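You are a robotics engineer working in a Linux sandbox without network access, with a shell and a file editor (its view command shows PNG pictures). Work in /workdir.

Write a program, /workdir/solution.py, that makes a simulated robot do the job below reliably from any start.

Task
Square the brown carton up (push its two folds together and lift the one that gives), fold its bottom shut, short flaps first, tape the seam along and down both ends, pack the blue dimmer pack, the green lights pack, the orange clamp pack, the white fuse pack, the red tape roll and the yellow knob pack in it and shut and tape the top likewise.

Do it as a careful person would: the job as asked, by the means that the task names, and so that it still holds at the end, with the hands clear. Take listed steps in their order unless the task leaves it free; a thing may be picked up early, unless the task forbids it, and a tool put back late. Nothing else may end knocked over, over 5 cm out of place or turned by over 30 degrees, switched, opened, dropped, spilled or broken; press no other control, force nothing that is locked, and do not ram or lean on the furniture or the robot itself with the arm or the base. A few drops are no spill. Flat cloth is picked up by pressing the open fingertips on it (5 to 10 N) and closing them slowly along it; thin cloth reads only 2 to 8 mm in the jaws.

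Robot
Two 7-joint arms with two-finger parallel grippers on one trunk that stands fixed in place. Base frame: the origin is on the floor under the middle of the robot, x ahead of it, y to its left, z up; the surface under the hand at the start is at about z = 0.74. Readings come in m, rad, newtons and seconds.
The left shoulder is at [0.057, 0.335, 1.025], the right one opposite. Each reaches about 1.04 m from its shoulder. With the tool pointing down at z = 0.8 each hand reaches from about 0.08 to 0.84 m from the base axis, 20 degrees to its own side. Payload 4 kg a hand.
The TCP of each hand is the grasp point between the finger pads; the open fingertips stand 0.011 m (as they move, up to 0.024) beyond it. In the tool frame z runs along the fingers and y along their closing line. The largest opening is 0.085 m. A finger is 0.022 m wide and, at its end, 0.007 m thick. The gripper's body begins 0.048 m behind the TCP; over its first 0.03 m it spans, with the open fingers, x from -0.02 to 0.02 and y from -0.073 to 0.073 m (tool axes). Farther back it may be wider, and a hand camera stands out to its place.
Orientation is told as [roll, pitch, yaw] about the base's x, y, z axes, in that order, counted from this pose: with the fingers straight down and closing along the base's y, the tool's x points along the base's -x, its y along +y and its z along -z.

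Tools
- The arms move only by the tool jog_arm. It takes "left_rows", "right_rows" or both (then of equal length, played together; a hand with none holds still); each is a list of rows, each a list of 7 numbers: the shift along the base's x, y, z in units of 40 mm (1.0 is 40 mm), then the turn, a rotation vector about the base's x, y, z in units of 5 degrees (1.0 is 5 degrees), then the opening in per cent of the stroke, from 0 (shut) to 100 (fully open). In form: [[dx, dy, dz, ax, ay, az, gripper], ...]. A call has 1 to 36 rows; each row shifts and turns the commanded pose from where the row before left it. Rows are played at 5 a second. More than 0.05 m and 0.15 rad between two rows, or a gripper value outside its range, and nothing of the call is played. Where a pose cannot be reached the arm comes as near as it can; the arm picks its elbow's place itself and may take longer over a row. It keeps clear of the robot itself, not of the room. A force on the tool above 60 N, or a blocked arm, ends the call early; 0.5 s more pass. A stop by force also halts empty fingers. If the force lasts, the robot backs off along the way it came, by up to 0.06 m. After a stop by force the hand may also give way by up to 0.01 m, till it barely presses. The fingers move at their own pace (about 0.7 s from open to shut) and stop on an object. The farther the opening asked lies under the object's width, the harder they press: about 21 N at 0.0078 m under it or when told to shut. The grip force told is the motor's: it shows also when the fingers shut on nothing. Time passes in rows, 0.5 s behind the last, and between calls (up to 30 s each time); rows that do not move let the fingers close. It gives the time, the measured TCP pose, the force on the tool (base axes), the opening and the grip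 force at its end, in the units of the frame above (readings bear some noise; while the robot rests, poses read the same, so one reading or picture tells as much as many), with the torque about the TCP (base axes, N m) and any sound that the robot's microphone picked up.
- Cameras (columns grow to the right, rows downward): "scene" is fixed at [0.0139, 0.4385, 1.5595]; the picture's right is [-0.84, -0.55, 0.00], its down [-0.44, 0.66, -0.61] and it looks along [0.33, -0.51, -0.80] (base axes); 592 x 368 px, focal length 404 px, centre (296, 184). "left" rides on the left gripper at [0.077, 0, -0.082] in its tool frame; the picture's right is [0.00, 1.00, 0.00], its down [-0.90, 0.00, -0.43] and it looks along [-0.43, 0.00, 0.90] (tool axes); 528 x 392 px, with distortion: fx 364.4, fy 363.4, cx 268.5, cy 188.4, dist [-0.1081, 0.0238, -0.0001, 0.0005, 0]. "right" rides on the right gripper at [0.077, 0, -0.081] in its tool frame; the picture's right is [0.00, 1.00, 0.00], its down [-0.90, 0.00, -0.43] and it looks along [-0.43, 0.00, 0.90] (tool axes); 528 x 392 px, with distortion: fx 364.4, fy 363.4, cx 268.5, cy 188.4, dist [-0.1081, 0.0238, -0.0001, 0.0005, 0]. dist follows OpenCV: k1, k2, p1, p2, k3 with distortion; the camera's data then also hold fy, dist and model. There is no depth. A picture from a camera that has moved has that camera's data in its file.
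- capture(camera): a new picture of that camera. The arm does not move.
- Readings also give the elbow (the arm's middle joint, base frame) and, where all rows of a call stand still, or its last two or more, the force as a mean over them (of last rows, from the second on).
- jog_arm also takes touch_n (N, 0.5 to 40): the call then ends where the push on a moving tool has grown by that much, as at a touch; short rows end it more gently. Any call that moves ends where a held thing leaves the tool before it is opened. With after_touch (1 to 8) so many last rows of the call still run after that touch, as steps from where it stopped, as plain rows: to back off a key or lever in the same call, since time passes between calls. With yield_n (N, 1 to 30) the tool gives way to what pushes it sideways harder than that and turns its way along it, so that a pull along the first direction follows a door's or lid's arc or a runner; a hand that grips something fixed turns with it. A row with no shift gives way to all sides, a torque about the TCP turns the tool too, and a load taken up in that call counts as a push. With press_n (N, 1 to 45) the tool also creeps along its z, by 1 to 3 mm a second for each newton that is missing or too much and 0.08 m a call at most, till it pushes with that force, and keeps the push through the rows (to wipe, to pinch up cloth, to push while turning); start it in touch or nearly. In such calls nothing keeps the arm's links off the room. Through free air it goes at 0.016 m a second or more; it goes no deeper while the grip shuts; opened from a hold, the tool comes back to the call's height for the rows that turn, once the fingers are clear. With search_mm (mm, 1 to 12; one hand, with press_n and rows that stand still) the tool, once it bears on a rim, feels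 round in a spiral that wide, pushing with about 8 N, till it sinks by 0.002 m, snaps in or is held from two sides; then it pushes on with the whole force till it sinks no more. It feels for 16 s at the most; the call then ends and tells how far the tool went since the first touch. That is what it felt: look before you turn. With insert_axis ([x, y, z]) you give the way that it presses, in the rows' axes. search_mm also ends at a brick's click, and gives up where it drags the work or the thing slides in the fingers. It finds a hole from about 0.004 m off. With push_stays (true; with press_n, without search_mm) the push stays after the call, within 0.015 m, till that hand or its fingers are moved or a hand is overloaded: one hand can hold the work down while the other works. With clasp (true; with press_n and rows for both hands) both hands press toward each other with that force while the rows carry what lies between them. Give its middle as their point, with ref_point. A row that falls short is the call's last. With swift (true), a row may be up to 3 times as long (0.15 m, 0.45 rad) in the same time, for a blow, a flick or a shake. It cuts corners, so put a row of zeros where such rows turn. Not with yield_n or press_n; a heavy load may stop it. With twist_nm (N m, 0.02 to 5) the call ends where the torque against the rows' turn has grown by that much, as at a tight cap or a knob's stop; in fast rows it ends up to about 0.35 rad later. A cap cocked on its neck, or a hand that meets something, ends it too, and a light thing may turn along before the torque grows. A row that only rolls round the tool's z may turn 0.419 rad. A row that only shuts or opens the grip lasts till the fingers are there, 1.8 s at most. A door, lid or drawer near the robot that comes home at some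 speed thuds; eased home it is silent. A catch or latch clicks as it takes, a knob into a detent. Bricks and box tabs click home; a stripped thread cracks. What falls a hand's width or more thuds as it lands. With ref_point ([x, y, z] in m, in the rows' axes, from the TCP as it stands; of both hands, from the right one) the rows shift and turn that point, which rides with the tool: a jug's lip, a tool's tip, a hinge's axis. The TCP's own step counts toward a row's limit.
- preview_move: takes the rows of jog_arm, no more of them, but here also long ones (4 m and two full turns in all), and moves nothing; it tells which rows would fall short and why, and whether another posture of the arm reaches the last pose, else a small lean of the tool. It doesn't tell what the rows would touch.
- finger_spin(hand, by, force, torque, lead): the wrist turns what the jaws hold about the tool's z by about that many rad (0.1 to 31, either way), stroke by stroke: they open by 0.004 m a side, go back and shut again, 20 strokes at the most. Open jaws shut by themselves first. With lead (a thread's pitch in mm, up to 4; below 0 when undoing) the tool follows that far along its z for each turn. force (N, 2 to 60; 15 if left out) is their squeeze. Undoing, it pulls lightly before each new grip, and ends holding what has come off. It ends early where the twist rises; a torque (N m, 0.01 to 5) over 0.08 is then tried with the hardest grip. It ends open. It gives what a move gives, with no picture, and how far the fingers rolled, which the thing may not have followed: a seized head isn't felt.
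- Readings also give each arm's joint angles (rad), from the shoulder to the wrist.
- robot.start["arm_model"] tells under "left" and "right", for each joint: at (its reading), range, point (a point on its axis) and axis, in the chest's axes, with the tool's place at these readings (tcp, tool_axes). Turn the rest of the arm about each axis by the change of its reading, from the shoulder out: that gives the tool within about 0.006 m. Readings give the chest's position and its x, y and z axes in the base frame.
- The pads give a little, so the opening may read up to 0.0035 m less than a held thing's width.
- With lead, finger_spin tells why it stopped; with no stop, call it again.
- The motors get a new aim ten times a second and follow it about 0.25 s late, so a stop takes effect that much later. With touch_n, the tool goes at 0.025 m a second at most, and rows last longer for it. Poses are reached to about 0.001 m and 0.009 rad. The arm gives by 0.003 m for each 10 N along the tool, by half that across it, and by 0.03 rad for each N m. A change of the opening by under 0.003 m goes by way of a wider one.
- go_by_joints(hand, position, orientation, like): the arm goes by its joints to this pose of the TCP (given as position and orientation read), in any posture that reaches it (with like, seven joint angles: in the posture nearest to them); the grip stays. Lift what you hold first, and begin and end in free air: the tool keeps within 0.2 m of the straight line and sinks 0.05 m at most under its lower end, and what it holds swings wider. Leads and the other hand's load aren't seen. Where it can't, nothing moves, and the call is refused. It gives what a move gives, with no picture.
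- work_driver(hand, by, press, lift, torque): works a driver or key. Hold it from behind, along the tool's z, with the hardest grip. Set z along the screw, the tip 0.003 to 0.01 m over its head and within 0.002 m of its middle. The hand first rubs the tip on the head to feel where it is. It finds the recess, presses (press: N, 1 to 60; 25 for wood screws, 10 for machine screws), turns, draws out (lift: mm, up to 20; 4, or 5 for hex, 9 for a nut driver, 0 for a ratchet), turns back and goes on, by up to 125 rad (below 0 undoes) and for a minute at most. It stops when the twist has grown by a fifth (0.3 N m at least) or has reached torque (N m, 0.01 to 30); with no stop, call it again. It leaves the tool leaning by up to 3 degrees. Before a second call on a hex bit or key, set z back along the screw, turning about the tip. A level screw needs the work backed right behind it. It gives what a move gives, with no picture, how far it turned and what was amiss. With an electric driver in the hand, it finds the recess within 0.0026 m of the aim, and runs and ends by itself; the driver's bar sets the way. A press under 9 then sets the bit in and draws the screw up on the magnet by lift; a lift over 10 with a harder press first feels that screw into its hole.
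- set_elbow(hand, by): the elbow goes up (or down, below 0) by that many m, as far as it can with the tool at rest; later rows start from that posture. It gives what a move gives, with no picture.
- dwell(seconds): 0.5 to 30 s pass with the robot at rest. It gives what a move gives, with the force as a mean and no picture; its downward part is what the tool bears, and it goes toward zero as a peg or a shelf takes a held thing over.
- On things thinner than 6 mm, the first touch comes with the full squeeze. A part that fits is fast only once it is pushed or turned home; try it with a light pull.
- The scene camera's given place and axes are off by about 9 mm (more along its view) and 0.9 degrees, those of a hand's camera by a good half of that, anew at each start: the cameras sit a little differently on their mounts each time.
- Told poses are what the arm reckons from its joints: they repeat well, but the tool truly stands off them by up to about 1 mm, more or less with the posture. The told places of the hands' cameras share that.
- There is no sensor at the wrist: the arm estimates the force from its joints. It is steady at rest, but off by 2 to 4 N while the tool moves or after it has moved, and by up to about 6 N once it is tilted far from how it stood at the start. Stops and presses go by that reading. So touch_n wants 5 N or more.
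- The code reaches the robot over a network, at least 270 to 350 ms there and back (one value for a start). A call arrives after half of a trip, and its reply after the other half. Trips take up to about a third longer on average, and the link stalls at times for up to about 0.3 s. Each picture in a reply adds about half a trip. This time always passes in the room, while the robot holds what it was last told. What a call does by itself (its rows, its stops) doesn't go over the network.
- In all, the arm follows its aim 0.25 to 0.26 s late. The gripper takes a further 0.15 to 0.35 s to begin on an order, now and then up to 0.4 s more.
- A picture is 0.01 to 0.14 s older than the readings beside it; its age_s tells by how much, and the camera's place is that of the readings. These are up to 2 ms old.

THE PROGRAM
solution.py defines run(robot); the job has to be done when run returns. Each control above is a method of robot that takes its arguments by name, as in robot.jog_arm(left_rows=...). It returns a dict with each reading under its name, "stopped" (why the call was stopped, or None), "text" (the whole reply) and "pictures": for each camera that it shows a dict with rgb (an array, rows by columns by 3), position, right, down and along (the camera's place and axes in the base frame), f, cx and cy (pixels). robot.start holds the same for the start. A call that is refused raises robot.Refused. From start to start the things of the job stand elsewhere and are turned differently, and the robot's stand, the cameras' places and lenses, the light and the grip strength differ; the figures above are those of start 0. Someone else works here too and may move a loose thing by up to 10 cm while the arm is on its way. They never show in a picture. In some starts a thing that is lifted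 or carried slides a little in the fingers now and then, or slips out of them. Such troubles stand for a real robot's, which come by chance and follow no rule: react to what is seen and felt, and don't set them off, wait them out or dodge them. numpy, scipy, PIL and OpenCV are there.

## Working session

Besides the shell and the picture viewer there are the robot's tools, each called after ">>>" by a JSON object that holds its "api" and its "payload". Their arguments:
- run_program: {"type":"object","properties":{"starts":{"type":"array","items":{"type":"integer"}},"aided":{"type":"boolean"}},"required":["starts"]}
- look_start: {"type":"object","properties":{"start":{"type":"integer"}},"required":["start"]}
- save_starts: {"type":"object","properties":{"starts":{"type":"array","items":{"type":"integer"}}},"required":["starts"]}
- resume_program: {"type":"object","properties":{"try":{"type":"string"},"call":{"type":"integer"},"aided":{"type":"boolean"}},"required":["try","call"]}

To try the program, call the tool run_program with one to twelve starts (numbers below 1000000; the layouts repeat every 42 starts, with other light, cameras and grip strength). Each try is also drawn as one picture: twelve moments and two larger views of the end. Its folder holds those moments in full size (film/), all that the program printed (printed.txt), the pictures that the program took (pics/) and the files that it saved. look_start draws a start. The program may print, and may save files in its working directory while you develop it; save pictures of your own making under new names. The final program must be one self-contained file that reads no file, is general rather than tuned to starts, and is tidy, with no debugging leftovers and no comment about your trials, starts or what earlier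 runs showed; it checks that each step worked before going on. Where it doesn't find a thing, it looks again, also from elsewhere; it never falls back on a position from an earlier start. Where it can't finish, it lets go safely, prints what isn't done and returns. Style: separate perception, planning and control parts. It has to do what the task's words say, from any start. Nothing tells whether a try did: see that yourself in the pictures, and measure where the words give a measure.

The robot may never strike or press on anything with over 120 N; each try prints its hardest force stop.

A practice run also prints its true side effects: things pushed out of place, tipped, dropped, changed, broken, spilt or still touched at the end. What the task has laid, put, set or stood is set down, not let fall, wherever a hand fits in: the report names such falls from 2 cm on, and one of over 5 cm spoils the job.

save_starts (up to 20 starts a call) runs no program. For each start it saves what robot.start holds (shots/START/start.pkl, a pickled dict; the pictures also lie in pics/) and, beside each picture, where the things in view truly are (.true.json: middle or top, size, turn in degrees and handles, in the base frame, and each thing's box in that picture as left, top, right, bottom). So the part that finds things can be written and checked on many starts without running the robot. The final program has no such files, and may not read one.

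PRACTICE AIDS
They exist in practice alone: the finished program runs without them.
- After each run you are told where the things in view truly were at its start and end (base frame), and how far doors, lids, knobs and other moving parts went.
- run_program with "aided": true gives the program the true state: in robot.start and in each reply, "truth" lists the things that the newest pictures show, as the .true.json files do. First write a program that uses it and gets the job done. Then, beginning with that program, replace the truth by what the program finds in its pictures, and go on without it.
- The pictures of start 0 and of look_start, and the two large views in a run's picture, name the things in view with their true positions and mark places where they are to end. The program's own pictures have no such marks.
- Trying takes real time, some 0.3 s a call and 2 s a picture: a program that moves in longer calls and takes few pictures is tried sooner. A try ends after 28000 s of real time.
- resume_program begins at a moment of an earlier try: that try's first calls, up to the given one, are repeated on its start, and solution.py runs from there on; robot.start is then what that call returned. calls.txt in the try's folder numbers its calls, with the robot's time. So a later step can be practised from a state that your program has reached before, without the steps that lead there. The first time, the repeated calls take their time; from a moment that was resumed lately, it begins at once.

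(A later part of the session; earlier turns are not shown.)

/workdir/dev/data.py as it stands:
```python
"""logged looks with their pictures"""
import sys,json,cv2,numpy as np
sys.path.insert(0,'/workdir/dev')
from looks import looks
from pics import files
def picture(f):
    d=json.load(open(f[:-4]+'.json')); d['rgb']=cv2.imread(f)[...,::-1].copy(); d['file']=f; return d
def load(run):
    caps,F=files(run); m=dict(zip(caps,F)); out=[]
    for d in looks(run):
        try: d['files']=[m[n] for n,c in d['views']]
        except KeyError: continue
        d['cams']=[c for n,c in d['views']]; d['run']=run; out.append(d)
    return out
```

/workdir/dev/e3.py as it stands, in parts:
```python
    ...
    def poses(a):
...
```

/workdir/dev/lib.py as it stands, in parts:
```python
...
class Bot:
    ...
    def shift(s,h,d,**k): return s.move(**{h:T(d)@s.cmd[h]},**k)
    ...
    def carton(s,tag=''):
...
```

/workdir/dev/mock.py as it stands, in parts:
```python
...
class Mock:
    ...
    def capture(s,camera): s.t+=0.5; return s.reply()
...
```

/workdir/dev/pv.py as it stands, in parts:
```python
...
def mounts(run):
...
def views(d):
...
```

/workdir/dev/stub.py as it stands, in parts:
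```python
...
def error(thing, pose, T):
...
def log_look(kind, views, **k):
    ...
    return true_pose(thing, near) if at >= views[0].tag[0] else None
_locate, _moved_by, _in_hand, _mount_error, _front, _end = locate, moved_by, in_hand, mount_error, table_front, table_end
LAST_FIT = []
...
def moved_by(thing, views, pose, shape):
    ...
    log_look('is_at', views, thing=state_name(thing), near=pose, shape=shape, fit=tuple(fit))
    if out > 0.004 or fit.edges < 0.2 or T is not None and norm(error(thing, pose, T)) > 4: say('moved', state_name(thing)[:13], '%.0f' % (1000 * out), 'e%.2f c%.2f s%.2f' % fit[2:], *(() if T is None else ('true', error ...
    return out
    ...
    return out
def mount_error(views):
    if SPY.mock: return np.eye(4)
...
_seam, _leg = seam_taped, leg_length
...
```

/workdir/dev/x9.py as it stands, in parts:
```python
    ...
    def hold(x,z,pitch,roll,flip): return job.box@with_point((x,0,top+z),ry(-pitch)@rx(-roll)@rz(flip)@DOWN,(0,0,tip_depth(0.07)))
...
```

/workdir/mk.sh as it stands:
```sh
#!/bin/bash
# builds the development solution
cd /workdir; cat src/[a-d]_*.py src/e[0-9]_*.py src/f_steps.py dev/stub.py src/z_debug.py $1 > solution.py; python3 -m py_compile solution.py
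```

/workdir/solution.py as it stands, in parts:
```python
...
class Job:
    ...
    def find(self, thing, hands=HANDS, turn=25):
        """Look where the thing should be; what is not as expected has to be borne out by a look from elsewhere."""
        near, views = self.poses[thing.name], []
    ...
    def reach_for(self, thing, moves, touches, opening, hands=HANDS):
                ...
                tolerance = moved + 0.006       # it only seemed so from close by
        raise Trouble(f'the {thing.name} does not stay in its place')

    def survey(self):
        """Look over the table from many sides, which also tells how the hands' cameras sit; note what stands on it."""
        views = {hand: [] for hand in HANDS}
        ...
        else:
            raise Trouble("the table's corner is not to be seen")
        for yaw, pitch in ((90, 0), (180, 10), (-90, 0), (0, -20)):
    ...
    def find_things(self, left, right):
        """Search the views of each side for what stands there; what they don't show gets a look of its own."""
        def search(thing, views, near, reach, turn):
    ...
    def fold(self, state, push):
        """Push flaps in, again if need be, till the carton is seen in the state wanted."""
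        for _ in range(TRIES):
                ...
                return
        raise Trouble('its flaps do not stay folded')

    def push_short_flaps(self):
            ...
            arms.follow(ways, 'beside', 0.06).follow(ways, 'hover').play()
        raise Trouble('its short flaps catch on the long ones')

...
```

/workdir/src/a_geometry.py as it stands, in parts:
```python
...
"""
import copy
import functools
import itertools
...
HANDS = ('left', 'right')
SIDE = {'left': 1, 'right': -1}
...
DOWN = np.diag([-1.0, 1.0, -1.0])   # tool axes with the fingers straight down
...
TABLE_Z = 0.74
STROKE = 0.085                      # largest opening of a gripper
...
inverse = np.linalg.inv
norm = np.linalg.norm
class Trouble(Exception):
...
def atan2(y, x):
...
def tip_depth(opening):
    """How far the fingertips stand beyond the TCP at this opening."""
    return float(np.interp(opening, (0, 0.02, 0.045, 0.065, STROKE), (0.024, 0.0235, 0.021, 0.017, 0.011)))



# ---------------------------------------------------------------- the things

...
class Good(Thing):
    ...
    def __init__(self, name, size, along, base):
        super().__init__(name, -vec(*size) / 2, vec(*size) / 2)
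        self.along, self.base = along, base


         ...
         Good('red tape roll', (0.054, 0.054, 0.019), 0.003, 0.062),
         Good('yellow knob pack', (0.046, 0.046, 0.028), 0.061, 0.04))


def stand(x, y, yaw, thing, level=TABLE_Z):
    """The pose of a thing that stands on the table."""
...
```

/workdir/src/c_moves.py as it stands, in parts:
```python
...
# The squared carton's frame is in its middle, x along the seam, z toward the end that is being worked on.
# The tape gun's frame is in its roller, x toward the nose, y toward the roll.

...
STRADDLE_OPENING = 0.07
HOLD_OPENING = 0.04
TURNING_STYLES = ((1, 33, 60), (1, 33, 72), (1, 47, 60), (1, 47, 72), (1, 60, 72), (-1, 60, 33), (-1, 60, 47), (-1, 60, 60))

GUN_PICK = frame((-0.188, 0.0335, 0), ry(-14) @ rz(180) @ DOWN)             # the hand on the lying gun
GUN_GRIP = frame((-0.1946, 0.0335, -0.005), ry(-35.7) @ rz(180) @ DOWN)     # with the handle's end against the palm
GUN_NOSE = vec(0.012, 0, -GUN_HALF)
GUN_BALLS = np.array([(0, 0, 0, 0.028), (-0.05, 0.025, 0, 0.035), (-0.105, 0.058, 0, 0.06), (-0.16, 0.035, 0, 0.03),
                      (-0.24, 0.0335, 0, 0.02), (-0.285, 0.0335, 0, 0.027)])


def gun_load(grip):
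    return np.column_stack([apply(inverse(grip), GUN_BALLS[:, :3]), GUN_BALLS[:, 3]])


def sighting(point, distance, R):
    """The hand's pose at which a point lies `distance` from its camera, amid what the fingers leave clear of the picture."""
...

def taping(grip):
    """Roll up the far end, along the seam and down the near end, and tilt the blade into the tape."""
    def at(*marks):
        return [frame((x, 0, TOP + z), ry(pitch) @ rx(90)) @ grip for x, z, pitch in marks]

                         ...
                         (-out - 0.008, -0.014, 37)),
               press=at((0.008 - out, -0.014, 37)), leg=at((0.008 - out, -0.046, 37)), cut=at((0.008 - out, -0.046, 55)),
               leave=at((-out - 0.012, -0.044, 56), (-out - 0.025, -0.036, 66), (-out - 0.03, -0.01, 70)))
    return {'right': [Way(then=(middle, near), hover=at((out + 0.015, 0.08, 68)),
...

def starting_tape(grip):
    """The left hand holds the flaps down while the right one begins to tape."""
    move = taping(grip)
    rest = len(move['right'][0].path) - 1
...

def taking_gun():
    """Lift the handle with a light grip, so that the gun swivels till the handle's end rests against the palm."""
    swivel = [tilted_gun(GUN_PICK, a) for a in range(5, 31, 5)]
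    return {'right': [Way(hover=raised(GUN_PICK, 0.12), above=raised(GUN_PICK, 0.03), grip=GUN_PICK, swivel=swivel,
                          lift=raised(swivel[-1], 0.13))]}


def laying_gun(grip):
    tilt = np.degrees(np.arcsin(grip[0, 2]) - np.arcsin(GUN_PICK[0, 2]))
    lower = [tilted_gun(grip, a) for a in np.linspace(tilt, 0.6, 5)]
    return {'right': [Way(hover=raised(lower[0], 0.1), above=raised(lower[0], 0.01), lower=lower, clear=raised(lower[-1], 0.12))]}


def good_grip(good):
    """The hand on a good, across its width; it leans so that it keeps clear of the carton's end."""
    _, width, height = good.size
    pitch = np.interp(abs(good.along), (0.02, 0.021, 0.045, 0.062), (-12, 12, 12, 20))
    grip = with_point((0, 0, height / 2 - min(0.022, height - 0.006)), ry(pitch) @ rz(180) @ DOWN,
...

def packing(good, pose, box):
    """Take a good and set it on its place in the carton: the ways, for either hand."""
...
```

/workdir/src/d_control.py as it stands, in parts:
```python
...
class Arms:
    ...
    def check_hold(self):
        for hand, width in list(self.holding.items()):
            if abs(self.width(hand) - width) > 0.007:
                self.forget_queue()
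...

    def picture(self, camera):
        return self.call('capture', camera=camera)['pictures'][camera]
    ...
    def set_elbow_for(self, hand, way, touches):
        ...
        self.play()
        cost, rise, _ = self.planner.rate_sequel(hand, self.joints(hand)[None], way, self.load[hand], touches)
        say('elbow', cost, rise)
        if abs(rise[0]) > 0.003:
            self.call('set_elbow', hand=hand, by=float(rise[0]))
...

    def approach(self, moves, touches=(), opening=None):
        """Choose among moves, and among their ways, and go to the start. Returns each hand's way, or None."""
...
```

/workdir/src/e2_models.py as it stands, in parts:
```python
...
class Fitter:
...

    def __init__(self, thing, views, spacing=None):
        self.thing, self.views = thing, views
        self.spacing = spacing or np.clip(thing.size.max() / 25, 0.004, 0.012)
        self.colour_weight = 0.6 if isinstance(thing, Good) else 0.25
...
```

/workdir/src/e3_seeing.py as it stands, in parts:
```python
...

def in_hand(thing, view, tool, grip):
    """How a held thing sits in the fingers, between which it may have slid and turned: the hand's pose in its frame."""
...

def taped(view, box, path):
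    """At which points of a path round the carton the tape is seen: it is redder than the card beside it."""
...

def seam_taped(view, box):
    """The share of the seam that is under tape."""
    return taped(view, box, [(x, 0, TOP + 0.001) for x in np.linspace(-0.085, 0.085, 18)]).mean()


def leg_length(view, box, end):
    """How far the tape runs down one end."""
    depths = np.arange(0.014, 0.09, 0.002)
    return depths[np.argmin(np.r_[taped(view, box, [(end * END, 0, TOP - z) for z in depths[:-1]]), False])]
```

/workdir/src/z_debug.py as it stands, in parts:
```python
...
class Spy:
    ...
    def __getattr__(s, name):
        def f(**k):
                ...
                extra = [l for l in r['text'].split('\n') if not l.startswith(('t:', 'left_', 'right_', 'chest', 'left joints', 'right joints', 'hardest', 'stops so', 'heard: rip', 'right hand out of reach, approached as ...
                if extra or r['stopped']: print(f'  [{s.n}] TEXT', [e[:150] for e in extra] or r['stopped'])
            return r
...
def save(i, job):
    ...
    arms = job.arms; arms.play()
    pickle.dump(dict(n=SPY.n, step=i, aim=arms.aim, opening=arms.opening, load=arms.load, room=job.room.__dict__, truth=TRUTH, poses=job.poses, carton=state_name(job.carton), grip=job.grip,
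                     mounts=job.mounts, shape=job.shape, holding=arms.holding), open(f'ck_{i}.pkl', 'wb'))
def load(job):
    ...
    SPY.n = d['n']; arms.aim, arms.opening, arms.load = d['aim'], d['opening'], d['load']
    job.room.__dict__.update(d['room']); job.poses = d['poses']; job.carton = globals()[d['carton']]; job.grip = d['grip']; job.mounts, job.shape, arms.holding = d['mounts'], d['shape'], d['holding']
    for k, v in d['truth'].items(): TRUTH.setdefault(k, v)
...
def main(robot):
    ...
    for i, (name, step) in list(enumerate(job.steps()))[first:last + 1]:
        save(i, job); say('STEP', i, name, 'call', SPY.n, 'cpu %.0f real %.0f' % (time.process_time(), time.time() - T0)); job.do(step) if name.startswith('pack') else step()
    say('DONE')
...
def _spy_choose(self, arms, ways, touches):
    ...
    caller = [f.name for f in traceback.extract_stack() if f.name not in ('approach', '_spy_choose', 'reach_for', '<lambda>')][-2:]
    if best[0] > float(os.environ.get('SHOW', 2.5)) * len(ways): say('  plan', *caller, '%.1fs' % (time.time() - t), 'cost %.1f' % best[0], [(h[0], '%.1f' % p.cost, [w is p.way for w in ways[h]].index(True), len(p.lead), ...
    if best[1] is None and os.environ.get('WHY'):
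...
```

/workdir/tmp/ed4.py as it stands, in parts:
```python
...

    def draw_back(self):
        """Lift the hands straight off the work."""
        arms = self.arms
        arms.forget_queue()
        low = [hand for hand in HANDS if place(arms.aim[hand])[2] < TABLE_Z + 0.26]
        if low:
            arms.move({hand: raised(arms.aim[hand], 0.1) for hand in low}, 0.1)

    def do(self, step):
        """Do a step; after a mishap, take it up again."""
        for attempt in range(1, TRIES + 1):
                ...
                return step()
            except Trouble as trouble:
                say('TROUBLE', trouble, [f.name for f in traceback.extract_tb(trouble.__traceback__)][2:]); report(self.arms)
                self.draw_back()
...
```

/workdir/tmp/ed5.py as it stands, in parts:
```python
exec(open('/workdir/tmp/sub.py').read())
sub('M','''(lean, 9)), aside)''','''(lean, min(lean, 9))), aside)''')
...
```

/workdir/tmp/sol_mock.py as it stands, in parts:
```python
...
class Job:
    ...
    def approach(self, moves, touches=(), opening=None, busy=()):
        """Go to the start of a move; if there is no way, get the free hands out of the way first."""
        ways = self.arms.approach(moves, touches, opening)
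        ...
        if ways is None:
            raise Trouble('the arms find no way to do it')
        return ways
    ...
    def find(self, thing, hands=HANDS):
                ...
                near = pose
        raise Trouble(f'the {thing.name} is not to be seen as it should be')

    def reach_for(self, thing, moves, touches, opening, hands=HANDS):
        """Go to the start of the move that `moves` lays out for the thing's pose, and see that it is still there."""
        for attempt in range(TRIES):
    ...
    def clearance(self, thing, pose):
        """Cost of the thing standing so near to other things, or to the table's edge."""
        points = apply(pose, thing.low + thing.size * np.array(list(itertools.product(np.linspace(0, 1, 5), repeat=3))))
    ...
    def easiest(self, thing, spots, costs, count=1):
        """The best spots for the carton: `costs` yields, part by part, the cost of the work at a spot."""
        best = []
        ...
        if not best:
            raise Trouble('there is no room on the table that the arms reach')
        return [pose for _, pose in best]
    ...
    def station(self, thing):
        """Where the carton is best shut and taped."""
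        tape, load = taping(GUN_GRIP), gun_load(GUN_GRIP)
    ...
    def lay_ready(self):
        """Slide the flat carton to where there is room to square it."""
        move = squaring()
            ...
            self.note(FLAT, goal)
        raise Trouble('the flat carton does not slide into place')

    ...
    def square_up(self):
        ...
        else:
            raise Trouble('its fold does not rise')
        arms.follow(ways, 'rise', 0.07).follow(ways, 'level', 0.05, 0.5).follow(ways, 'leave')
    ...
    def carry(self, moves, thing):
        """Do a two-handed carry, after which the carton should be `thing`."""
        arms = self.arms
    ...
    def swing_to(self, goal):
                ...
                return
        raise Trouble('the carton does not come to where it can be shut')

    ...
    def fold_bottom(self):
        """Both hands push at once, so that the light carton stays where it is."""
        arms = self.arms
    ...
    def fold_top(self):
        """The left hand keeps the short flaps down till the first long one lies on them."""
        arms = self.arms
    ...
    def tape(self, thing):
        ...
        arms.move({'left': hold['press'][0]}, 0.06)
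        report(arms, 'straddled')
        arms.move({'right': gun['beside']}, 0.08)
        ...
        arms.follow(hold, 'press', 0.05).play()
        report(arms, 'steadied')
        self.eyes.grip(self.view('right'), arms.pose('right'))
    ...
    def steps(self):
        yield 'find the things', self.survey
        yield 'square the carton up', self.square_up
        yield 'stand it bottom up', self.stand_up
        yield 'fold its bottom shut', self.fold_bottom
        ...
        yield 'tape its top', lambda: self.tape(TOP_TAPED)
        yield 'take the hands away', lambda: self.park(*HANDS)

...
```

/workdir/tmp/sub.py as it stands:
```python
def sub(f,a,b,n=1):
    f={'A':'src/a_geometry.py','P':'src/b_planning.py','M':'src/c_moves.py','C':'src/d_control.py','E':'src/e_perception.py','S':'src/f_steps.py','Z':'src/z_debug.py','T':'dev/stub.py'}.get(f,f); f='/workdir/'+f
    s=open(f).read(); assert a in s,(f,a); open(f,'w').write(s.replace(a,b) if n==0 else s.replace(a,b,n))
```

View /workdir/tmp/m.png

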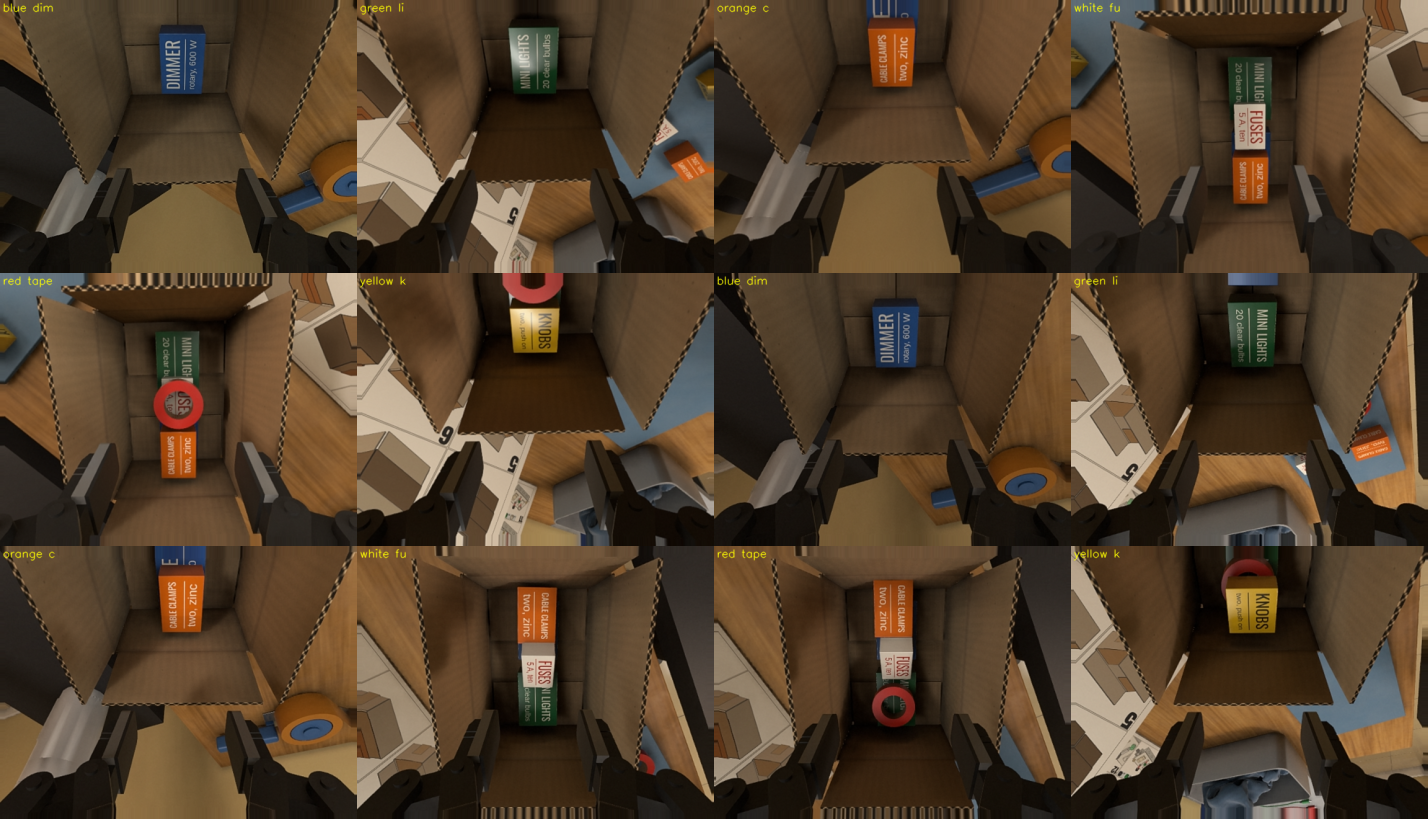

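```bash
cd /workdir; cat > tmp/q2.py <<'E'
exec(open('/workdir/dev/pv.py').read())
G={g.name:g for g in GOODS}
def slot(g,box): return box@frame((g.along,0,FLOOR+g.base+g.size[2]/2))
for run in sys.argv[1:]:
  L=load(run); P=[d for d in L if d['kind']=='packed']
  for i,d in enumerate(P):
    v=views(d)[0]; s=''
    for g in GOODS[i:]:
        f=Fitter(g,[v]); near=slot(g,d['near']); fit=f.finish(f.best_pose(near,(),(0.03,0.03),20),())
        s+=' | %s e%.2f c%.2f s%.2f'%(g.name[:2],*fit[2:])
    print(run[-2:],s)
  for d in L:
    if d['kind']=='grip' and d['thing'] in G:
        v=views(d)[0]; g=G[d['thing']]; box=[p for p in P if p['n']>d['n']][0]['near']
        v.hide_hull(apply(d['tool']@inverse(d['grip']),g.corners*1.15))
        shape=[x for x in L if x['kind']=='find' and x['n']<d['n'] and x['thing']=='OPEN'][-1]['fit'][1]
        out=[]
        for near in (box, box@frame((0.03,0.04,0),rz(6))):
            fitter = Fitter(OPEN, [v.halved()]); fit = fitter.finish(fitter.best_pose(near, shape, (0.11, 0.11), 15, favour=0.03), shape, reshaping=False)
            out.append('%.0f e%.2f c%.2f s%.2f'%(1000*distance_of(OPEN,fit.pose,near),*fit[2:]))
        print('   carton',g.name[:5],out)
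E
OMP_NUM_THREADS=1 python3 tmp/q2.py 052_start53 052_start55 > tmp/q2a.txt & OMP_NUM_THREADS=1 python3 tmp/q2.py 052_start56 052_start57 > tmp/q2b.txt; wait; cat tmp/q2a.txt tmp/q2b.txt
```

```text
53  | bl e0.57 c0.83 s1.00 | gr e0.25 c0.14 s0.56 | or e0.39 c0.00 s1.00 | wh e0.36 c0.00 s1.00 | re e0.16 c0.00 s0.89 | ye e0.38 c0.25 s0.30
53  | gr e0.50 c0.41 s1.00 | or e0.47 c0.21 s0.32 | wh e0.23 c0.14 s1.00 | re e0.13 c0.06 s0.91 | ye e0.35 c0.09 s1.00
53  | or e0.54 c0.43 s1.00 | wh e0.32 c0.00 s0.63 | re e0.10 c0.15 s0.91 | ye e0.51 c0.00 s0.25
53  | wh e0.49 c0.95 s1.00 | re e0.09 c0.22 s1.00 | ye e0.44 c0.00 s1.00
53  | re e0.55 c0.94 s1.00 | ye e0.28 c0.15 s1.00
53  | ye e0.48 c0.53 s1.00
   carton blue  ['5 e0.36 c0.97 s0.34', '62 e0.34 c0.94 s0.35']
   carton green ['5 e0.31 c0.97 s0.31', '62 e0.32 c0.97 s0.31']
   carton orang ['12 e0.24 c0.97 s0.36', '122 e0.23 c1.32 s0.42']
   carton white ['9 e0.20 c0.94 s0.49', '58 e0.20 c0.94 s0.49']
   carton red t ['2 e0.18 c0.74 s0.50', '63 e0.23 c0.85 s0.46']
   carton yello ['13 e0.27 c0.91 s0.37', '49 e0.21 c1.03 s0.48']
55  | bl e0.52 c0.75 s1.00 | gr e0.20 c0.10 s0.52 | or e0.35 c0.00 s1.00 | wh e0.25 c0.03 s1.00 | re e0.15 c0.00 s0.88 | ye e0.24 c0.06 s0.47
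55  | gr e0.49 c0.49 s1.00 | or e0.43 c0.16 s0.34 | wh e0.20 c0.12 s1.00 | re e0.10 c0.13 s1.00 | ye e0.33 c0.10 s1.00
55  | or e0.54 c0.37 s1.00 | wh e0.27 c0.30 s0.32 | re e0.15 c0.06 s0.84 | ye e0.23 c0.00 s0.23
55  | wh e0.44 c0.89 s1.00 | re e0.11 c0.15 s1.00 | ye e0.34 c0.00 s1.00
55  | re e0.28 c0.94 s1.00 | ye e0.15 c0.05 s1.00
55  | ye e0.28 c0.67 s1.00
   carton blue  ['3 e0.45 c1.08 s0.34', '62 e0.45 c1.08 s0.34']
   carton green ['2 e0.37 c1.07 s0.32', '62 e0.37 c1.06 s0.32']
   carton orang ['3 e0.31 c0.87 s0.37', '120 e0.23 c1.19 s0.45']
   carton white ['5 e0.25 c0.96 s0.48', '59 e0.25 c0.99 s0.48']
   carton red t ['5 e0.23 c0.84 s0.46', '58 e0.23 c0.84 s0.46']
   carton yello ['2 e0.33 c0.83 s0.37', '59 e0.33 c0.83 s0.37']
56  | bl e0.52 c0.75 s1.00 | gr e0.26 c0.11 s0.56 | or e0.38 c0.00 s1.00 | wh e0.35 c0.03 s1.00 | re e0.14 c0.00 s0.92 | ye e0.23 c0.19 s0.39
56  | gr e0.44 c0.49 s1.00 | or e0.42 c0.09 s0.40 | wh e0.21 c0.11 s1.00 | re e0.15 c0.00 s1.00 | ye e0.32 c0.10 s1.00
56  | or e0.49 c0.42 s1.00 | wh e0.25 c0.39 s0.35 | re e0.03 c0.17 s1.00 | ye e0.40 c0.00 s0.30
56  | wh e0.49 c1.00 s1.00 | re e0.10 c0.15 s1.00 | ye e0.40 c0.00 s1.00
56  | re e0.54 c0.98 s1.00 | ye e0.19 c0.13 s1.00
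56  | ye e0.40 c0.59 s1.00
   carton blue  ['4 e0.32 c1.00 s0.41', '63 e0.33 c0.99 s0.41']
   carton green ['4 e0.31 c1.07 s0.34', '60 e0.31 c1.08 s0.34']
   carton orang ['7 e0.21 c0.83 s0.46', '139 e0.19 c1.17 s0.51']
   carton white ['1 e0.20 c0.82 s0.54', '61 e0.20 c0.81 s0.54']
   carton red t ['8 e0.17 c0.77 s0.50', '29 e0.10 c0.90 s0.49']
   carton yello ['88 e0.17 c1.04 s0.56', '50 e0.17 c1.03 s0.56']
57  | bl e0.51 c0.65 s1.00 | gr e0.28 c0.08 s0.51 | or e0.19 c0.37 s1.00 | wh e0.32 c0.08 s1.00 | re e0.13 c0.00 s0.85 | ye e0.35 c0.01 s0.33
57  | gr e0.50 c0.41 s1.00 | or e0.43 c0.23 s0.32 | wh e0.21 c0.32 s1.00 | re e0.12 c0.05 s0.92 | ye e0.38 c0.00 s1.00
57  | or e0.50 c0.54 s1.00 | wh e0.34 c0.00 s0.58 | re e0.15 c0.05 s0.80 | ye e0.27 c0.00 s0.09
57  | wh e0.48 c0.88 s1.00 | re e0.01 c0.28 s1.00 | ye e0.37 c0.00 s1.00
57  | re e0.53 c0.91 s1.00 | ye e0.34 c0.00 s1.00
57  | ye e0.42 c0.37 s1.00
   carton blue  ['3 e0.41 c0.90 s0.31', '59 e0.36 c0.95 s0.32']
   carton green ['4 e0.32 c0.95 s0.31', '62 e0.32 c0.92 s0.31']
   carton orang ['6 e0.27 c0.86 s0.35', '122 e0.24 c1.33 s0.37']
   carton white ['5 e0.20 c1.04 s0.45', '17 e0.15 c0.88 s0.49']
   carton red t ['1 e0.21 c0.92 s0.42', '61 e0.21 c0.91 s0.42']
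   carton yello ['14 e0.26 c0.89 s0.35', '56 e0.14 c1.08 s0.50']
```

```bash
cd /workdir; cat > tmp/q3.py <<'E'
exec(open('/workdir/dev/pv.py').read())
def fit_of(thing,vs,near):
    f=Fitter(thing,vs); sh=usual_shape(thing); return f.finish(f.best_pose(near,sh,(0.115,0.115),25),sh)
def lying(flat): return flat @ frame((0, -0.11, WIDTH / 2 + CARD), rz(90) @ rx(-90))
for run in sys.argv[1:]:
  L=load(run); seen=set()
  for d in L:
    if d['kind']!='find' or len(d['files'])>1 or d['thing'] in seen: continue
    n=d['thing']; p=d['fit'][0]; x,y=place(p)[:2]; a=yaw_of(p)
    alt={'FLAT':lambda:[(LYING,lying(p))],'LYING':lambda:[(FLAT,p@inverse(lying(np.eye(4)))),(TUBE,stand(x,y+0.1,85,TUBE))],'TUBE':lambda:[(LYING,lying(stand(x,y,0,FLAT)))],
     'BOTTOM_TAPED':lambda:[(OPEN,stand(x,y,a-20,OPEN)),(BOTTOM_FOLDED,p)],'OPEN':lambda:[(BOTTOM_TAPED,stand(x,y,a+20,BOTTOM_TAPED))],'BOTTOM_FOLDED':lambda:[(BOTTOM_TAPED,p)],'TOP_FOLDED':lambda:[(TOP_TAPED,p)],'TOP_TAPED':lambda:[(TOP_FOLDED,p)]}.get(n)
    if not alt: continue
    seen.add(n); vs=views(d); s='%s %-14s e%.2f c%.2f s%.2f'%(run[-2:],n,*d['fit'][2:])
    for t,q in alt():
        f=fit_of(t,vs,q); s+='  | %s e%.2f c%.2f s%.2f %s'%([k for k,v in globals().items() if v is t and k.isupper()][0],*f[2:],f.shape.round().astype(int))
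    print(s)
E
OMP_NUM_THREADS=1 python3 tmp/q3.py 052_start53 052_start55 > tmp/q2a.txt & OMP_NUM_THREADS=1 python3 tmp/q3.py 052_start56 052_start57 > tmp/q2b.txt; wait; cat tmp/q2a.txt tmp/q2b.txt | sort -k2,2
cat runs/05[012]*/out.txt | grep -E "\] find " | python3 -c "
import sys,re,collections
D=collections.defaultdict(list)
for l in sys.stdin:
    m=re.search(r'find (\S+).* e(\S+) c(\S+) s(\S+)',l); D[m[1]].append((float(m[2]),float(m[3])))
for k,v in D.items(): print(k,len(v),'e',sorted(x[0] for x in v)[:4],'c',sorted(x[1] for x in v)[:4])"
```

```text
53 BOTTOM_FOLDED  e0.55 c0.83 s1.00  | BOTTOM_TAPED e0.29 c0.60 s1.00 [ 1 90 90 90 90]
55 BOTTOM_FOLDED  e0.56 c0.95 s1.00  | BOTTOM_TAPED e0.32 c0.71 s1.00 [ 1 90 90 90 90]
56 BOTTOM_FOLDED  e0.51 c0.92 s1.00  | BOTTOM_TAPED e0.27 c0.68 s1.00 [ 1 90 90 90 90]
57 BOTTOM_FOLDED  e0.52 c0.90 s1.00  | BOTTOM_TAPED e0.25 c0.71 s1.00 [ 2 90 90 90 90]
53 BOTTOM_TAPED   e0.53 c0.54 s1.00  | OPEN e0.28 c0.85 s1.00 [  0   0 -12   0  65]  | BOTTOM_FOLDED e0.36 c0.80 s1.00 [ 3 90 50 83 42]
55 BOTTOM_TAPED   e0.52 c0.70 s1.00  | OPEN e0.19 c0.98 s1.00 [  2   0 -15   0  15]  | BOTTOM_FOLDED e0.28 c0.99 s1.00 [-1 90 48 90 44]
56 BOTTOM_TAPED   e0.51 c0.68 s1.00  | OPEN e0.19 c0.96 s1.00 [ 6 -1  0  0 44]  | BOTTOM_FOLDED e0.41 c0.95 s1.00 [ 2 90 52 90 39]
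57 BOTTOM_TAPED   e0.45 c0.66 s1.00  | OPEN e0.29 c0.94 s1.00 [ 1 -1 24  0 69]  | BOTTOM_FOLDED e0.38 c0.91 s1.00 [ 3 90 50 84 42]
53 FLAT           e0.44 c0.86 s1.00  | LYING e0.15 c0.83 s0.95 [ 0  2  1  3 -1]
55 FLAT           e0.46 c0.99 s1.00  | LYING e0.20 c0.94 s0.89 [  0   0   0   0 -10]
56 FLAT           e0.43 c0.97 s1.00  | LYING e0.20 c0.95 s0.95 [ 0  2  0 -4  0]
57 FLAT           e0.47 c0.92 s1.00  | LYING e0.17 c0.79 s1.00 [0 4 0 1 0]
53 LYING          e0.34 c0.98 s0.89  | FLAT e0.21 c0.95 s0.95 []  | TUBE e0.09 c0.85 s0.84 [-2  4  8  0  8]
55 LYING          e0.36 c0.99 s0.86  | FLAT e0.24 c0.99 s0.88 []  | TUBE e0.07 c1.05 s0.91 [-1 -1 20  0 -1]
56 LYING          e0.34 c0.90 s0.92  | FLAT e0.22 c1.02 s0.90 []  | TUBE e0.06 c1.02 s0.96 [-3  0  0 -3  0]
57 LYING          e0.45 c0.98 s0.81  | FLAT e0.21 c0.98 s0.90 []  | TUBE e0.05 c1.10 s0.82 [ 4 -8  0  0 -3]
53 OPEN           e0.29 c0.94 s1.00  | BOTTOM_TAPED e0.17 c0.69 s1.00 [ 0 90 90 90 90]
55 OPEN           e0.35 c0.94 s1.00  | BOTTOM_TAPED e0.27 c0.69 s1.00 [-1 90 90 90 90]
56 OPEN           e0.31 c0.93 s1.00  | BOTTOM_TAPED e0.26 c0.68 s1.00 [ 0 90 90 90 90]
57 OPEN           e0.30 c0.89 s1.00  | BOTTOM_TAPED e0.25 c0.70 s1.00 [-5 90 90 90 90]
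53 TOP_FOLDED     e0.48 c0.84 s0.92  | TOP_TAPED e0.30 c0.71 s0.89 [-1 90 90 90 90]
55 TOP_FOLDED     e0.44 c0.86 s1.00  | TOP_TAPED e0.27 c0.66 s1.00 [ 0 90 90 90 90]
56 TOP_FOLDED     e0.38 c0.84 s1.00  | TOP_TAPED e0.24 c0.65 s1.00 [-2 90 90 90 90]
57 TOP_FOLDED     e0.42 c0.84 s1.00  | TOP_TAPED e0.26 c0.69 s1.00 [-2 90 90 90 90]
53 TOP_TAPED      e0.52 c0.56 s1.00  | TOP_FOLDED e0.33 c0.86 s1.00 [-5 82 52 85 39]
55 TOP_TAPED      e0.52 c0.69 s1.00  | TOP_FOLDED e0.35 c0.99 s1.00 [ 4 81 50 81 40]
56 TOP_TAPED      e0.51 c0.68 s1.00  | TOP_FOLDED e0.23 c0.97 s1.00 [-4 80 48 80 43]
57 TOP_TAPED      e0.50 c0.71 s1.00  | TOP_FOLDED e0.34 c0.94 s1.00 [-4 81 50 82 40]
53 TUBE           e0.32 c0.98 s1.00  | LYING e0.17 c0.85 s1.00 [0 3 0 2 1]
55 TUBE           e0.30 c0.66 s1.00  | LYING e0.12 c0.97 s0.99 [0 4 1 1 4]
56 TUBE           e0.26 c0.94 s1.00  | LYING e0.13 c0.91 s1.00 [0 0 0 3 0]
57 TUBE           e0.26 c0.85 s1.00  | LYING e0.14 c0.88 s1.00 [0 4 0 2 0]
LEAFLET 17 e [0.27, 0.29, 0.31, 0.33] c [0.48, 0.52, 0.56, 0.57]
FLAT 32 e [0.38, 0.39, 0.39, 0.39] c [0.56, 0.86, 0.92, 0.92]
GUN 25 e [0.36, 0.38, 0.4, 0.41] c [0.38, 0.49, 0.49, 0.51]
GOODS_BOARD 14 e [0.46, 0.48, 0.5, 0.51] c [0.6, 0.64, 0.65, 0.68]
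blue 14 e [0.29, 0.31, 0.38, 0.39] c [0.78, 0.87, 0.91, 0.92]
green 10 e [0.37, 0.39, 0.39, 0.42] c [0.62, 0.7, 0.72, 0.73]
orange 9 e [0.48, 0.48, 0.49, 0.49] c [0.57, 0.6, 0.67, 0.7]
white 9 e [0.49, 0.53, 0.55, 0.55] c [0.71, 0.81, 0.87, 0.88]
red 9 e [0.42, 0.44, 0.45, 0.45] c [0.89, 0.91, 0.94, 0.94]
yellow 9 e [0.48, 0.49, 0.49, 0.49] c [0.68, 0.78, 0.83, 0.84]
LYING 17 e [0.34, 0.34, 0.34, 0.34] c [0.83, 0.84, 0.88, 0.9]
TUBE 22 e [0.24, 0.25, 0.25, 0.26] c [0.66, 0.77, 0.81, 0.85]
BOTTOM_BEGUN 6 e [0.42, 0.42, 0.45, 0.46] c [0.83, 0.85, 0.91, 0.92]
BOTTOM_FOLDED 6 e [0.51, 0.52, 0.53, 0.53] c [0.83, 0.9, 0.92, 0.94]
BOTTOM_TAPED 7 e [0.23, 0.25, 0.45, 0.51] c [0.54, 0.66, 0.68, 0.68]
OPEN 20 e [0.19, 0.26, 0.26, 0.29] c [0.74, 0.77, 0.79, 0.85]
TOP_BEGUN 4 e [0.3, 0.3, 0.34, 0.36] c [0.72, 0.75, 0.79, 0.8]
TOP_FOLDED 4 e [0.38, 0.42, 0.44, 0.48] c [0.84, 0.84, 0.84, 0.86]
TOP_TAPED 4 e [0.5, 0.51, 0.52, 0.52] c [0.56, 0.68, 0.69, 0.71]
```

```bash
cd /workdir; mkdir -p old/v52; cp src/* dev/stub.py old/v52/; cat > tmp/ed1.py <<'E'
exec(open('/workdir/tmp/sub.py').read())
def between(f,a,b,new):
    f='/workdir/'+f; s=open(f).read(); i=s.index(a); j=s.index(b,i) if b else len(s); open(f,'w').write(s[:i]+new+s[j:])
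sub('A','import copy\n','import contextlib\nimport copy\n')
sub('A',"0.017, 0.011)))\n\n\n\n","0.017, 0.011)))\n\n\n")
# ---- moves
between('src/c_moves.py','GUN_BALLS = ','def sighting','''GUN_BALLS = np.array([(0, 0, 0, 0.028), (-0.05, 0.025, 0, 0.035), (-0.105, 0.058, 0, 0.06), (-0.16, 0.035, 0, 0.03),
                      (-0.24, 0.0335, 0, 0.02), (-0.285, 0.0335, 0, 0.027)])
GUN_LOAD = np.column_stack([apply(inverse(GUN_GRIP), GUN_BALLS[:, :3]), GUN_BALLS[:, 3]])


''')
sub('M','''GUN_PICK = frame((-0.188, 0.0335, 0), ry(-14) @ rz(180) @ DOWN)             # the hand on the lying gun
GUN_GRIP = frame((-0.1946, 0.0335, -0.005), ry(-35.7) @ rz(180) @ DOWN)     # with the handle's end against the palm
''','''GUN_SWIVEL = 21.7                                                                       # of the gun in the fingers
GUN_PICK = frame((-0.188, 0.0335, 0), ry(-14) @ rz(180) @ DOWN)                         # the hand on the lying gun
GUN_GRIP = frame((-0.1946, 0.0335, -0.005), ry(-14 - GUN_SWIVEL) @ rz(180) @ DOWN)      # its handle's end against the palm
''')
sub('M','HOLD_OPENING = 0.04\n','HOLD_OPENING = 0.04\nGUN_OPENING = 0.055\n')
sub('M','def taping(grip):','def taping():')
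sub('M','ry(pitch) @ rx(90)) @ grip for','ry(pitch) @ rx(90)) @ GUN_GRIP for')
sub('M',"cut=at((0.008 - out, -0.046, 55)),\n               leave=at((-out - 0.012, -0.044, 56), ","cut=at((0.008 - out, -0.046, 55), (0.008 - out, -0.046, 61)),\n               leave=at((-out - 0.012, -0.044, 58), ")
sub('M',"leg=at((0.008 - out, -0.046, 37)), cut=","leg=at((0.008 - out, -0.046, 37)),\n               cut=")
sub('M','def starting_tape(grip):','def starting_tape():'); sub('M','move = taping(grip)','move = taping()')
between('src/c_moves.py','def taking_gun','def good_grip','''def taking_gun():
    """Lift the handle with a light grip, so that the gun swivels till the handle's end rests against the palm."""
    swivel = [tilted_gun(GUN_PICK, a) for a in np.linspace(0, GUN_SWIVEL, 5)[1:]]
    return {'right': [Way(hover=raised(GUN_PICK, 0.12), above=raised(GUN_PICK, 0.03), grip=GUN_PICK, swivel=swivel,
                          lift=raised(swivel[-1], 0.13))]}


def setting_down(lower):
    """Set a held thing down through these poses of the hand."""
    return Way(hover=raised(lower[0], 0.1), above=raised(lower[0], 0.01), lower=lower, clear=raised(lower[-1], 0.12))


def laying_gun():
    return setting_down([tilted_gun(GUN_GRIP, a) for a in np.linspace(GUN_SWIVEL, 0.6, 5)])


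''')
between('src/c_moves.py','def packing',None,'''def putting(good, box):
    """Set a held good on its place in the carton: the ways, for either hand."""
    facings = (0, 180) if abs(good.along) < 0.02 else (0,) if good.along < 0 else (180,)
    puts = [box @ good.slot @ frame((0, 0, 0.001), rz(facing)) @ good_grip(good) for facing in facings]
    overs = [raised(put, place(box)[2] + RIM + FLAP + 0.06 - place(put)[2]) for put in puts]
    return [Way(over=over, put=put, clear=over) for put, over in zip(puts, overs)]


def packing(good, pose, box):
    """The same, beginning with taking the good."""
    ways = []
    for way, turn in itertools.product(putting(good, box), range(0, 360, 90 if good.size[0] == good.size[1] else 180)):
        pick, over = pose @ frame(R=rz(turn)) @ good_grip(good), way['over'][0]
        up = blend(pick, over, 0.15)
        up[2, 3] = over[2, 3]
        ways.append(Way(hover=raised(pick, 0.1), above=raised(pick, 0.03), grip=pick, lift=raised(pick, 0.07), up=up, **way.stages))
    return ways
''')
sub('A',"        self.along, self.base = along, base\n","        self.along, self.slot = along, frame((along, 0, FLOOR + base + size[2] / 2))\n")
# ---- seeing
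between('src/e3_seeing.py','def in_hand','def taped','''def lies_at(good, view, pose):
    """Whether a good is seen at about this pose, in the carton's shade."""
    fitter = Fitter(good, [view])
    fit = fitter.finish(fitter.best_pose(pose, (), (0.035, 0.035), 30), ())
    return fit.seen > 0.6 and fit.colour > 0.15 and fit.edges + fitter.colour_weight * fit.colour > 0.48


''')
sub('src/e2_models.py','''    def __init__(self, thing, views, spacing=None):
        self.thing, self.views = thing, views
        self.spacing = spacing or np.clip(''','''    def __init__(self, thing, views):
        self.thing, self.views = thing, views
        self.spacing = np.clip(''')
# ---- control
sub('C',"if abs(self.width(hand) - width) > 0.007:","if abs(self.width(hand) - width) > min(0.007, 0.6 * width):")
sub('C','''    def picture(self, camera):''','''    def squeeze(self, axis):
        """How hard the hands push toward each other along an axis that points to the left one."""
        return (self.force('left') - self.force('right')) @ axis / 2

    def lag(self, hand, point):
        """How far a point of the tool frame is held back from its aim."""
        return apply(self.aim[hand], point) - apply(self.pose(hand), point)

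    def picture(self, camera):''')
sub('C','''        cost, rise, _ = self.planner.rate_sequel(hand, self.joints(hand)[None], way, self.load[hand], touches)
        say('elbow', cost, rise)
''','''        _, rise, _ = self.planner.rate_sequel(hand, self.joints(hand)[None], way, self.load[hand], touches)
''')
sub('C','''    def approach(self, moves''','''    def draw_back(self):
        """Give up what was planned, and take the hands off the work: backward first, then up."""
        self.forget_queue()
        backs = {h: self.aim[h] @ frame((0, 0, -0.04)) for h in HANDS if place(self.aim[h])[2] < TABLE_Z + 0.3}
        if backs:
            self.move({h: [back, raised(back, 0.08)] for h, back in backs.items()}, 0.1)

    def approach(self, moves''')
E
python3 tmp/ed1.py
cat > src/f_steps.py <<'E'


# ---------------------------------------------------------------- the steps

TRIES = 3
Loan = namedtuple('Loan', 'thing home way opening')     # a thing in a hand, where it belongs, and how to set it down there


class Workplace:
    """What is known of where the things are, and the looking and reaching that all steps share."""

    def __init__(self, robot):
        self.room = Room()
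        self.planner = Planner(robot.start, self.room)
        self.arms = Arms(robot, self.planner)
        self.mounts = dict.fromkeys(HANDS, np.eye(4))       # how each camera sits off its told place
        self.poses = {}
        self.carton, self.shape = FLAT, usual_shape(FLAT)
        self.sight, self.fit = None, None                   # the view in which a thing was last found, and how well
        self.loan = None

    @property
    def box(self):
        return self.poses['carton']

    def note(self, thing, pose, shape=None):
        self.poses[thing.name] = pose
        self.room.put(thing.name, pose @ frame(thing.middle), thing.size)
        if thing.name == 'carton':
            self.carton, self.shape = thing, usual_shape(thing) if shape is None else shape

    def free_hands(self):
        return [hand for hand in HANDS if hand not in self.arms.holding]

    def park(self, *hands):
        for hand in hands:
            self.arms.approach(parking(hand, place(self.poses.get('carton', frame()))), opening=None if hand in self.arms.holding else STROKE)

    def approach(self, moves, touches=(), opening=None, busy=()):
        """Go to the start of a move; if there is no way, get the free hands out of the way first."""
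        ways = self.arms.approach(moves, touches, opening)
        if ways is None:
            self.park(*(hand for hand in self.free_hands() if hand not in busy))
            ways = self.arms.approach(moves, touches, opening)
        if ways is None:
            raise Trouble('the arms find no way to do it')
        return ways

    # -------- looking

    def view(self, camera):
        arms = self.arms
        view = View(arms.picture(camera), self.mounts[camera])
        for hand in HANDS:
            if hand == camera:
                for corners in finger_hulls(arms.width(hand)):
                    view.hide_hull(apply(arms.pose(hand), corners))
            else:
                view.hide_balls(self.planner.chains[hand].balls(arms.joints(hand), arms.load[hand]))
        return view

    def look_at(self, thing, pose, hands=HANDS, attempt=0):
        """A view from above of a thing at a pose; each further attempt is from elsewhere, and takes in more."""
        point = vec(*apply(pose, thing.middle)[:2], apply(pose, thing.corners).max(0)[2])
        distance = 0.18 + 0.7 * thing.size.max() + 0.03 * attempt
        yaw = yaw_of(pose) + 90 * (thing is FLAT) + 40 * attempt
        hand, = self.approach([viewing(h, point, distance, yaw) for h in hands if h in self.free_hands()], opening=STROKE)
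        return self.view(hand)

    def find(self, thing, hands=HANDS, turn=25):
        """Look where the thing should be; what is not as expected has to be borne out by a look from elsewhere."""
        near, views = self.poses[thing.name], []
        for attempt in range(TRIES + 2):
            views = views[-1:] + [self.look_at(thing, near, hands, attempt)]
            fit = locate(thing, views, near, (0.115 + 0.03 * attempt,) * 2, min(90, turn + 15 * attempt))
            if fit:
                self.note(thing, fit.pose, fit.shape)
                if fit.seen > 0.7 and distance_of(thing, fit.pose, near) < 0.02:
                    self.sight, self.fit = views[-1], fit
                    return fit.pose
                near = fit.pose
        raise Trouble(f'the {thing.name} is not to be seen as it should be')

    def reach_for(self, thing, moves, touches, opening, hands=HANDS):
        """Go to the start of the move that `moves` lays out for the thing's pose, and see that it is still there."""
        exact = tolerance = 0.011 if isinstance(thing, Carton) else 0.006
        for _ in range(TRIES + 1):
            pose = self.poses[thing.name]
            ways = self.approach(moves(pose), touches, opening)
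            views = [self.view(hand) for hand in ways if hand in self.free_hands()]
            moved = moved_by(thing, views, pose, self.shape if thing.name == 'carton' else ())
            if moved <= tolerance:
                return ways
            if distance_of(thing, self.find(thing, hands), pose) < 0.7 * exact:
                tolerance = moved + exact       # it only seemed so from close by
        raise Trouble(f'the {thing.name} does not stay in its place')

    def survey(self):
        """Look over the table from many sides, which also tells how the hands' cameras sit; note what stands on it."""
        views = {hand: [] for hand in HANDS}

        def look(**sights):
            moves = {hand: surveying((x, y, TABLE_Z), yaw, pitch) for hand, (x, y, yaw, pitch) in sights.items()}
            both = self.arms.approach(moves, opening=STROKE)
            for hand in moves:
                if both or self.arms.approach({hand: moves[hand]}, opening=STROKE):
                    views[hand].append(self.view(hand))

        def find_table():
            seen = views['left'] + views['right']
            front = table_front(seen)
            end = front and table_end(seen, front)
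            if end:
                self.room.front_x, self.room.wall_y = front, end + 0.02
            return bool(end)

        for ahead in (0.0, 0.12, 0.24):
            look(left=(0.4 + ahead, 0.06, 0, 0), right=(0.4 + ahead, -0.37, 0, 0))
            look(left=(0.32 + ahead, 0.06, 180, 10), right=(0.38 + ahead, -0.7, -90, -18))
            look(right=(0.32 + ahead, -0.42, 180, 10))
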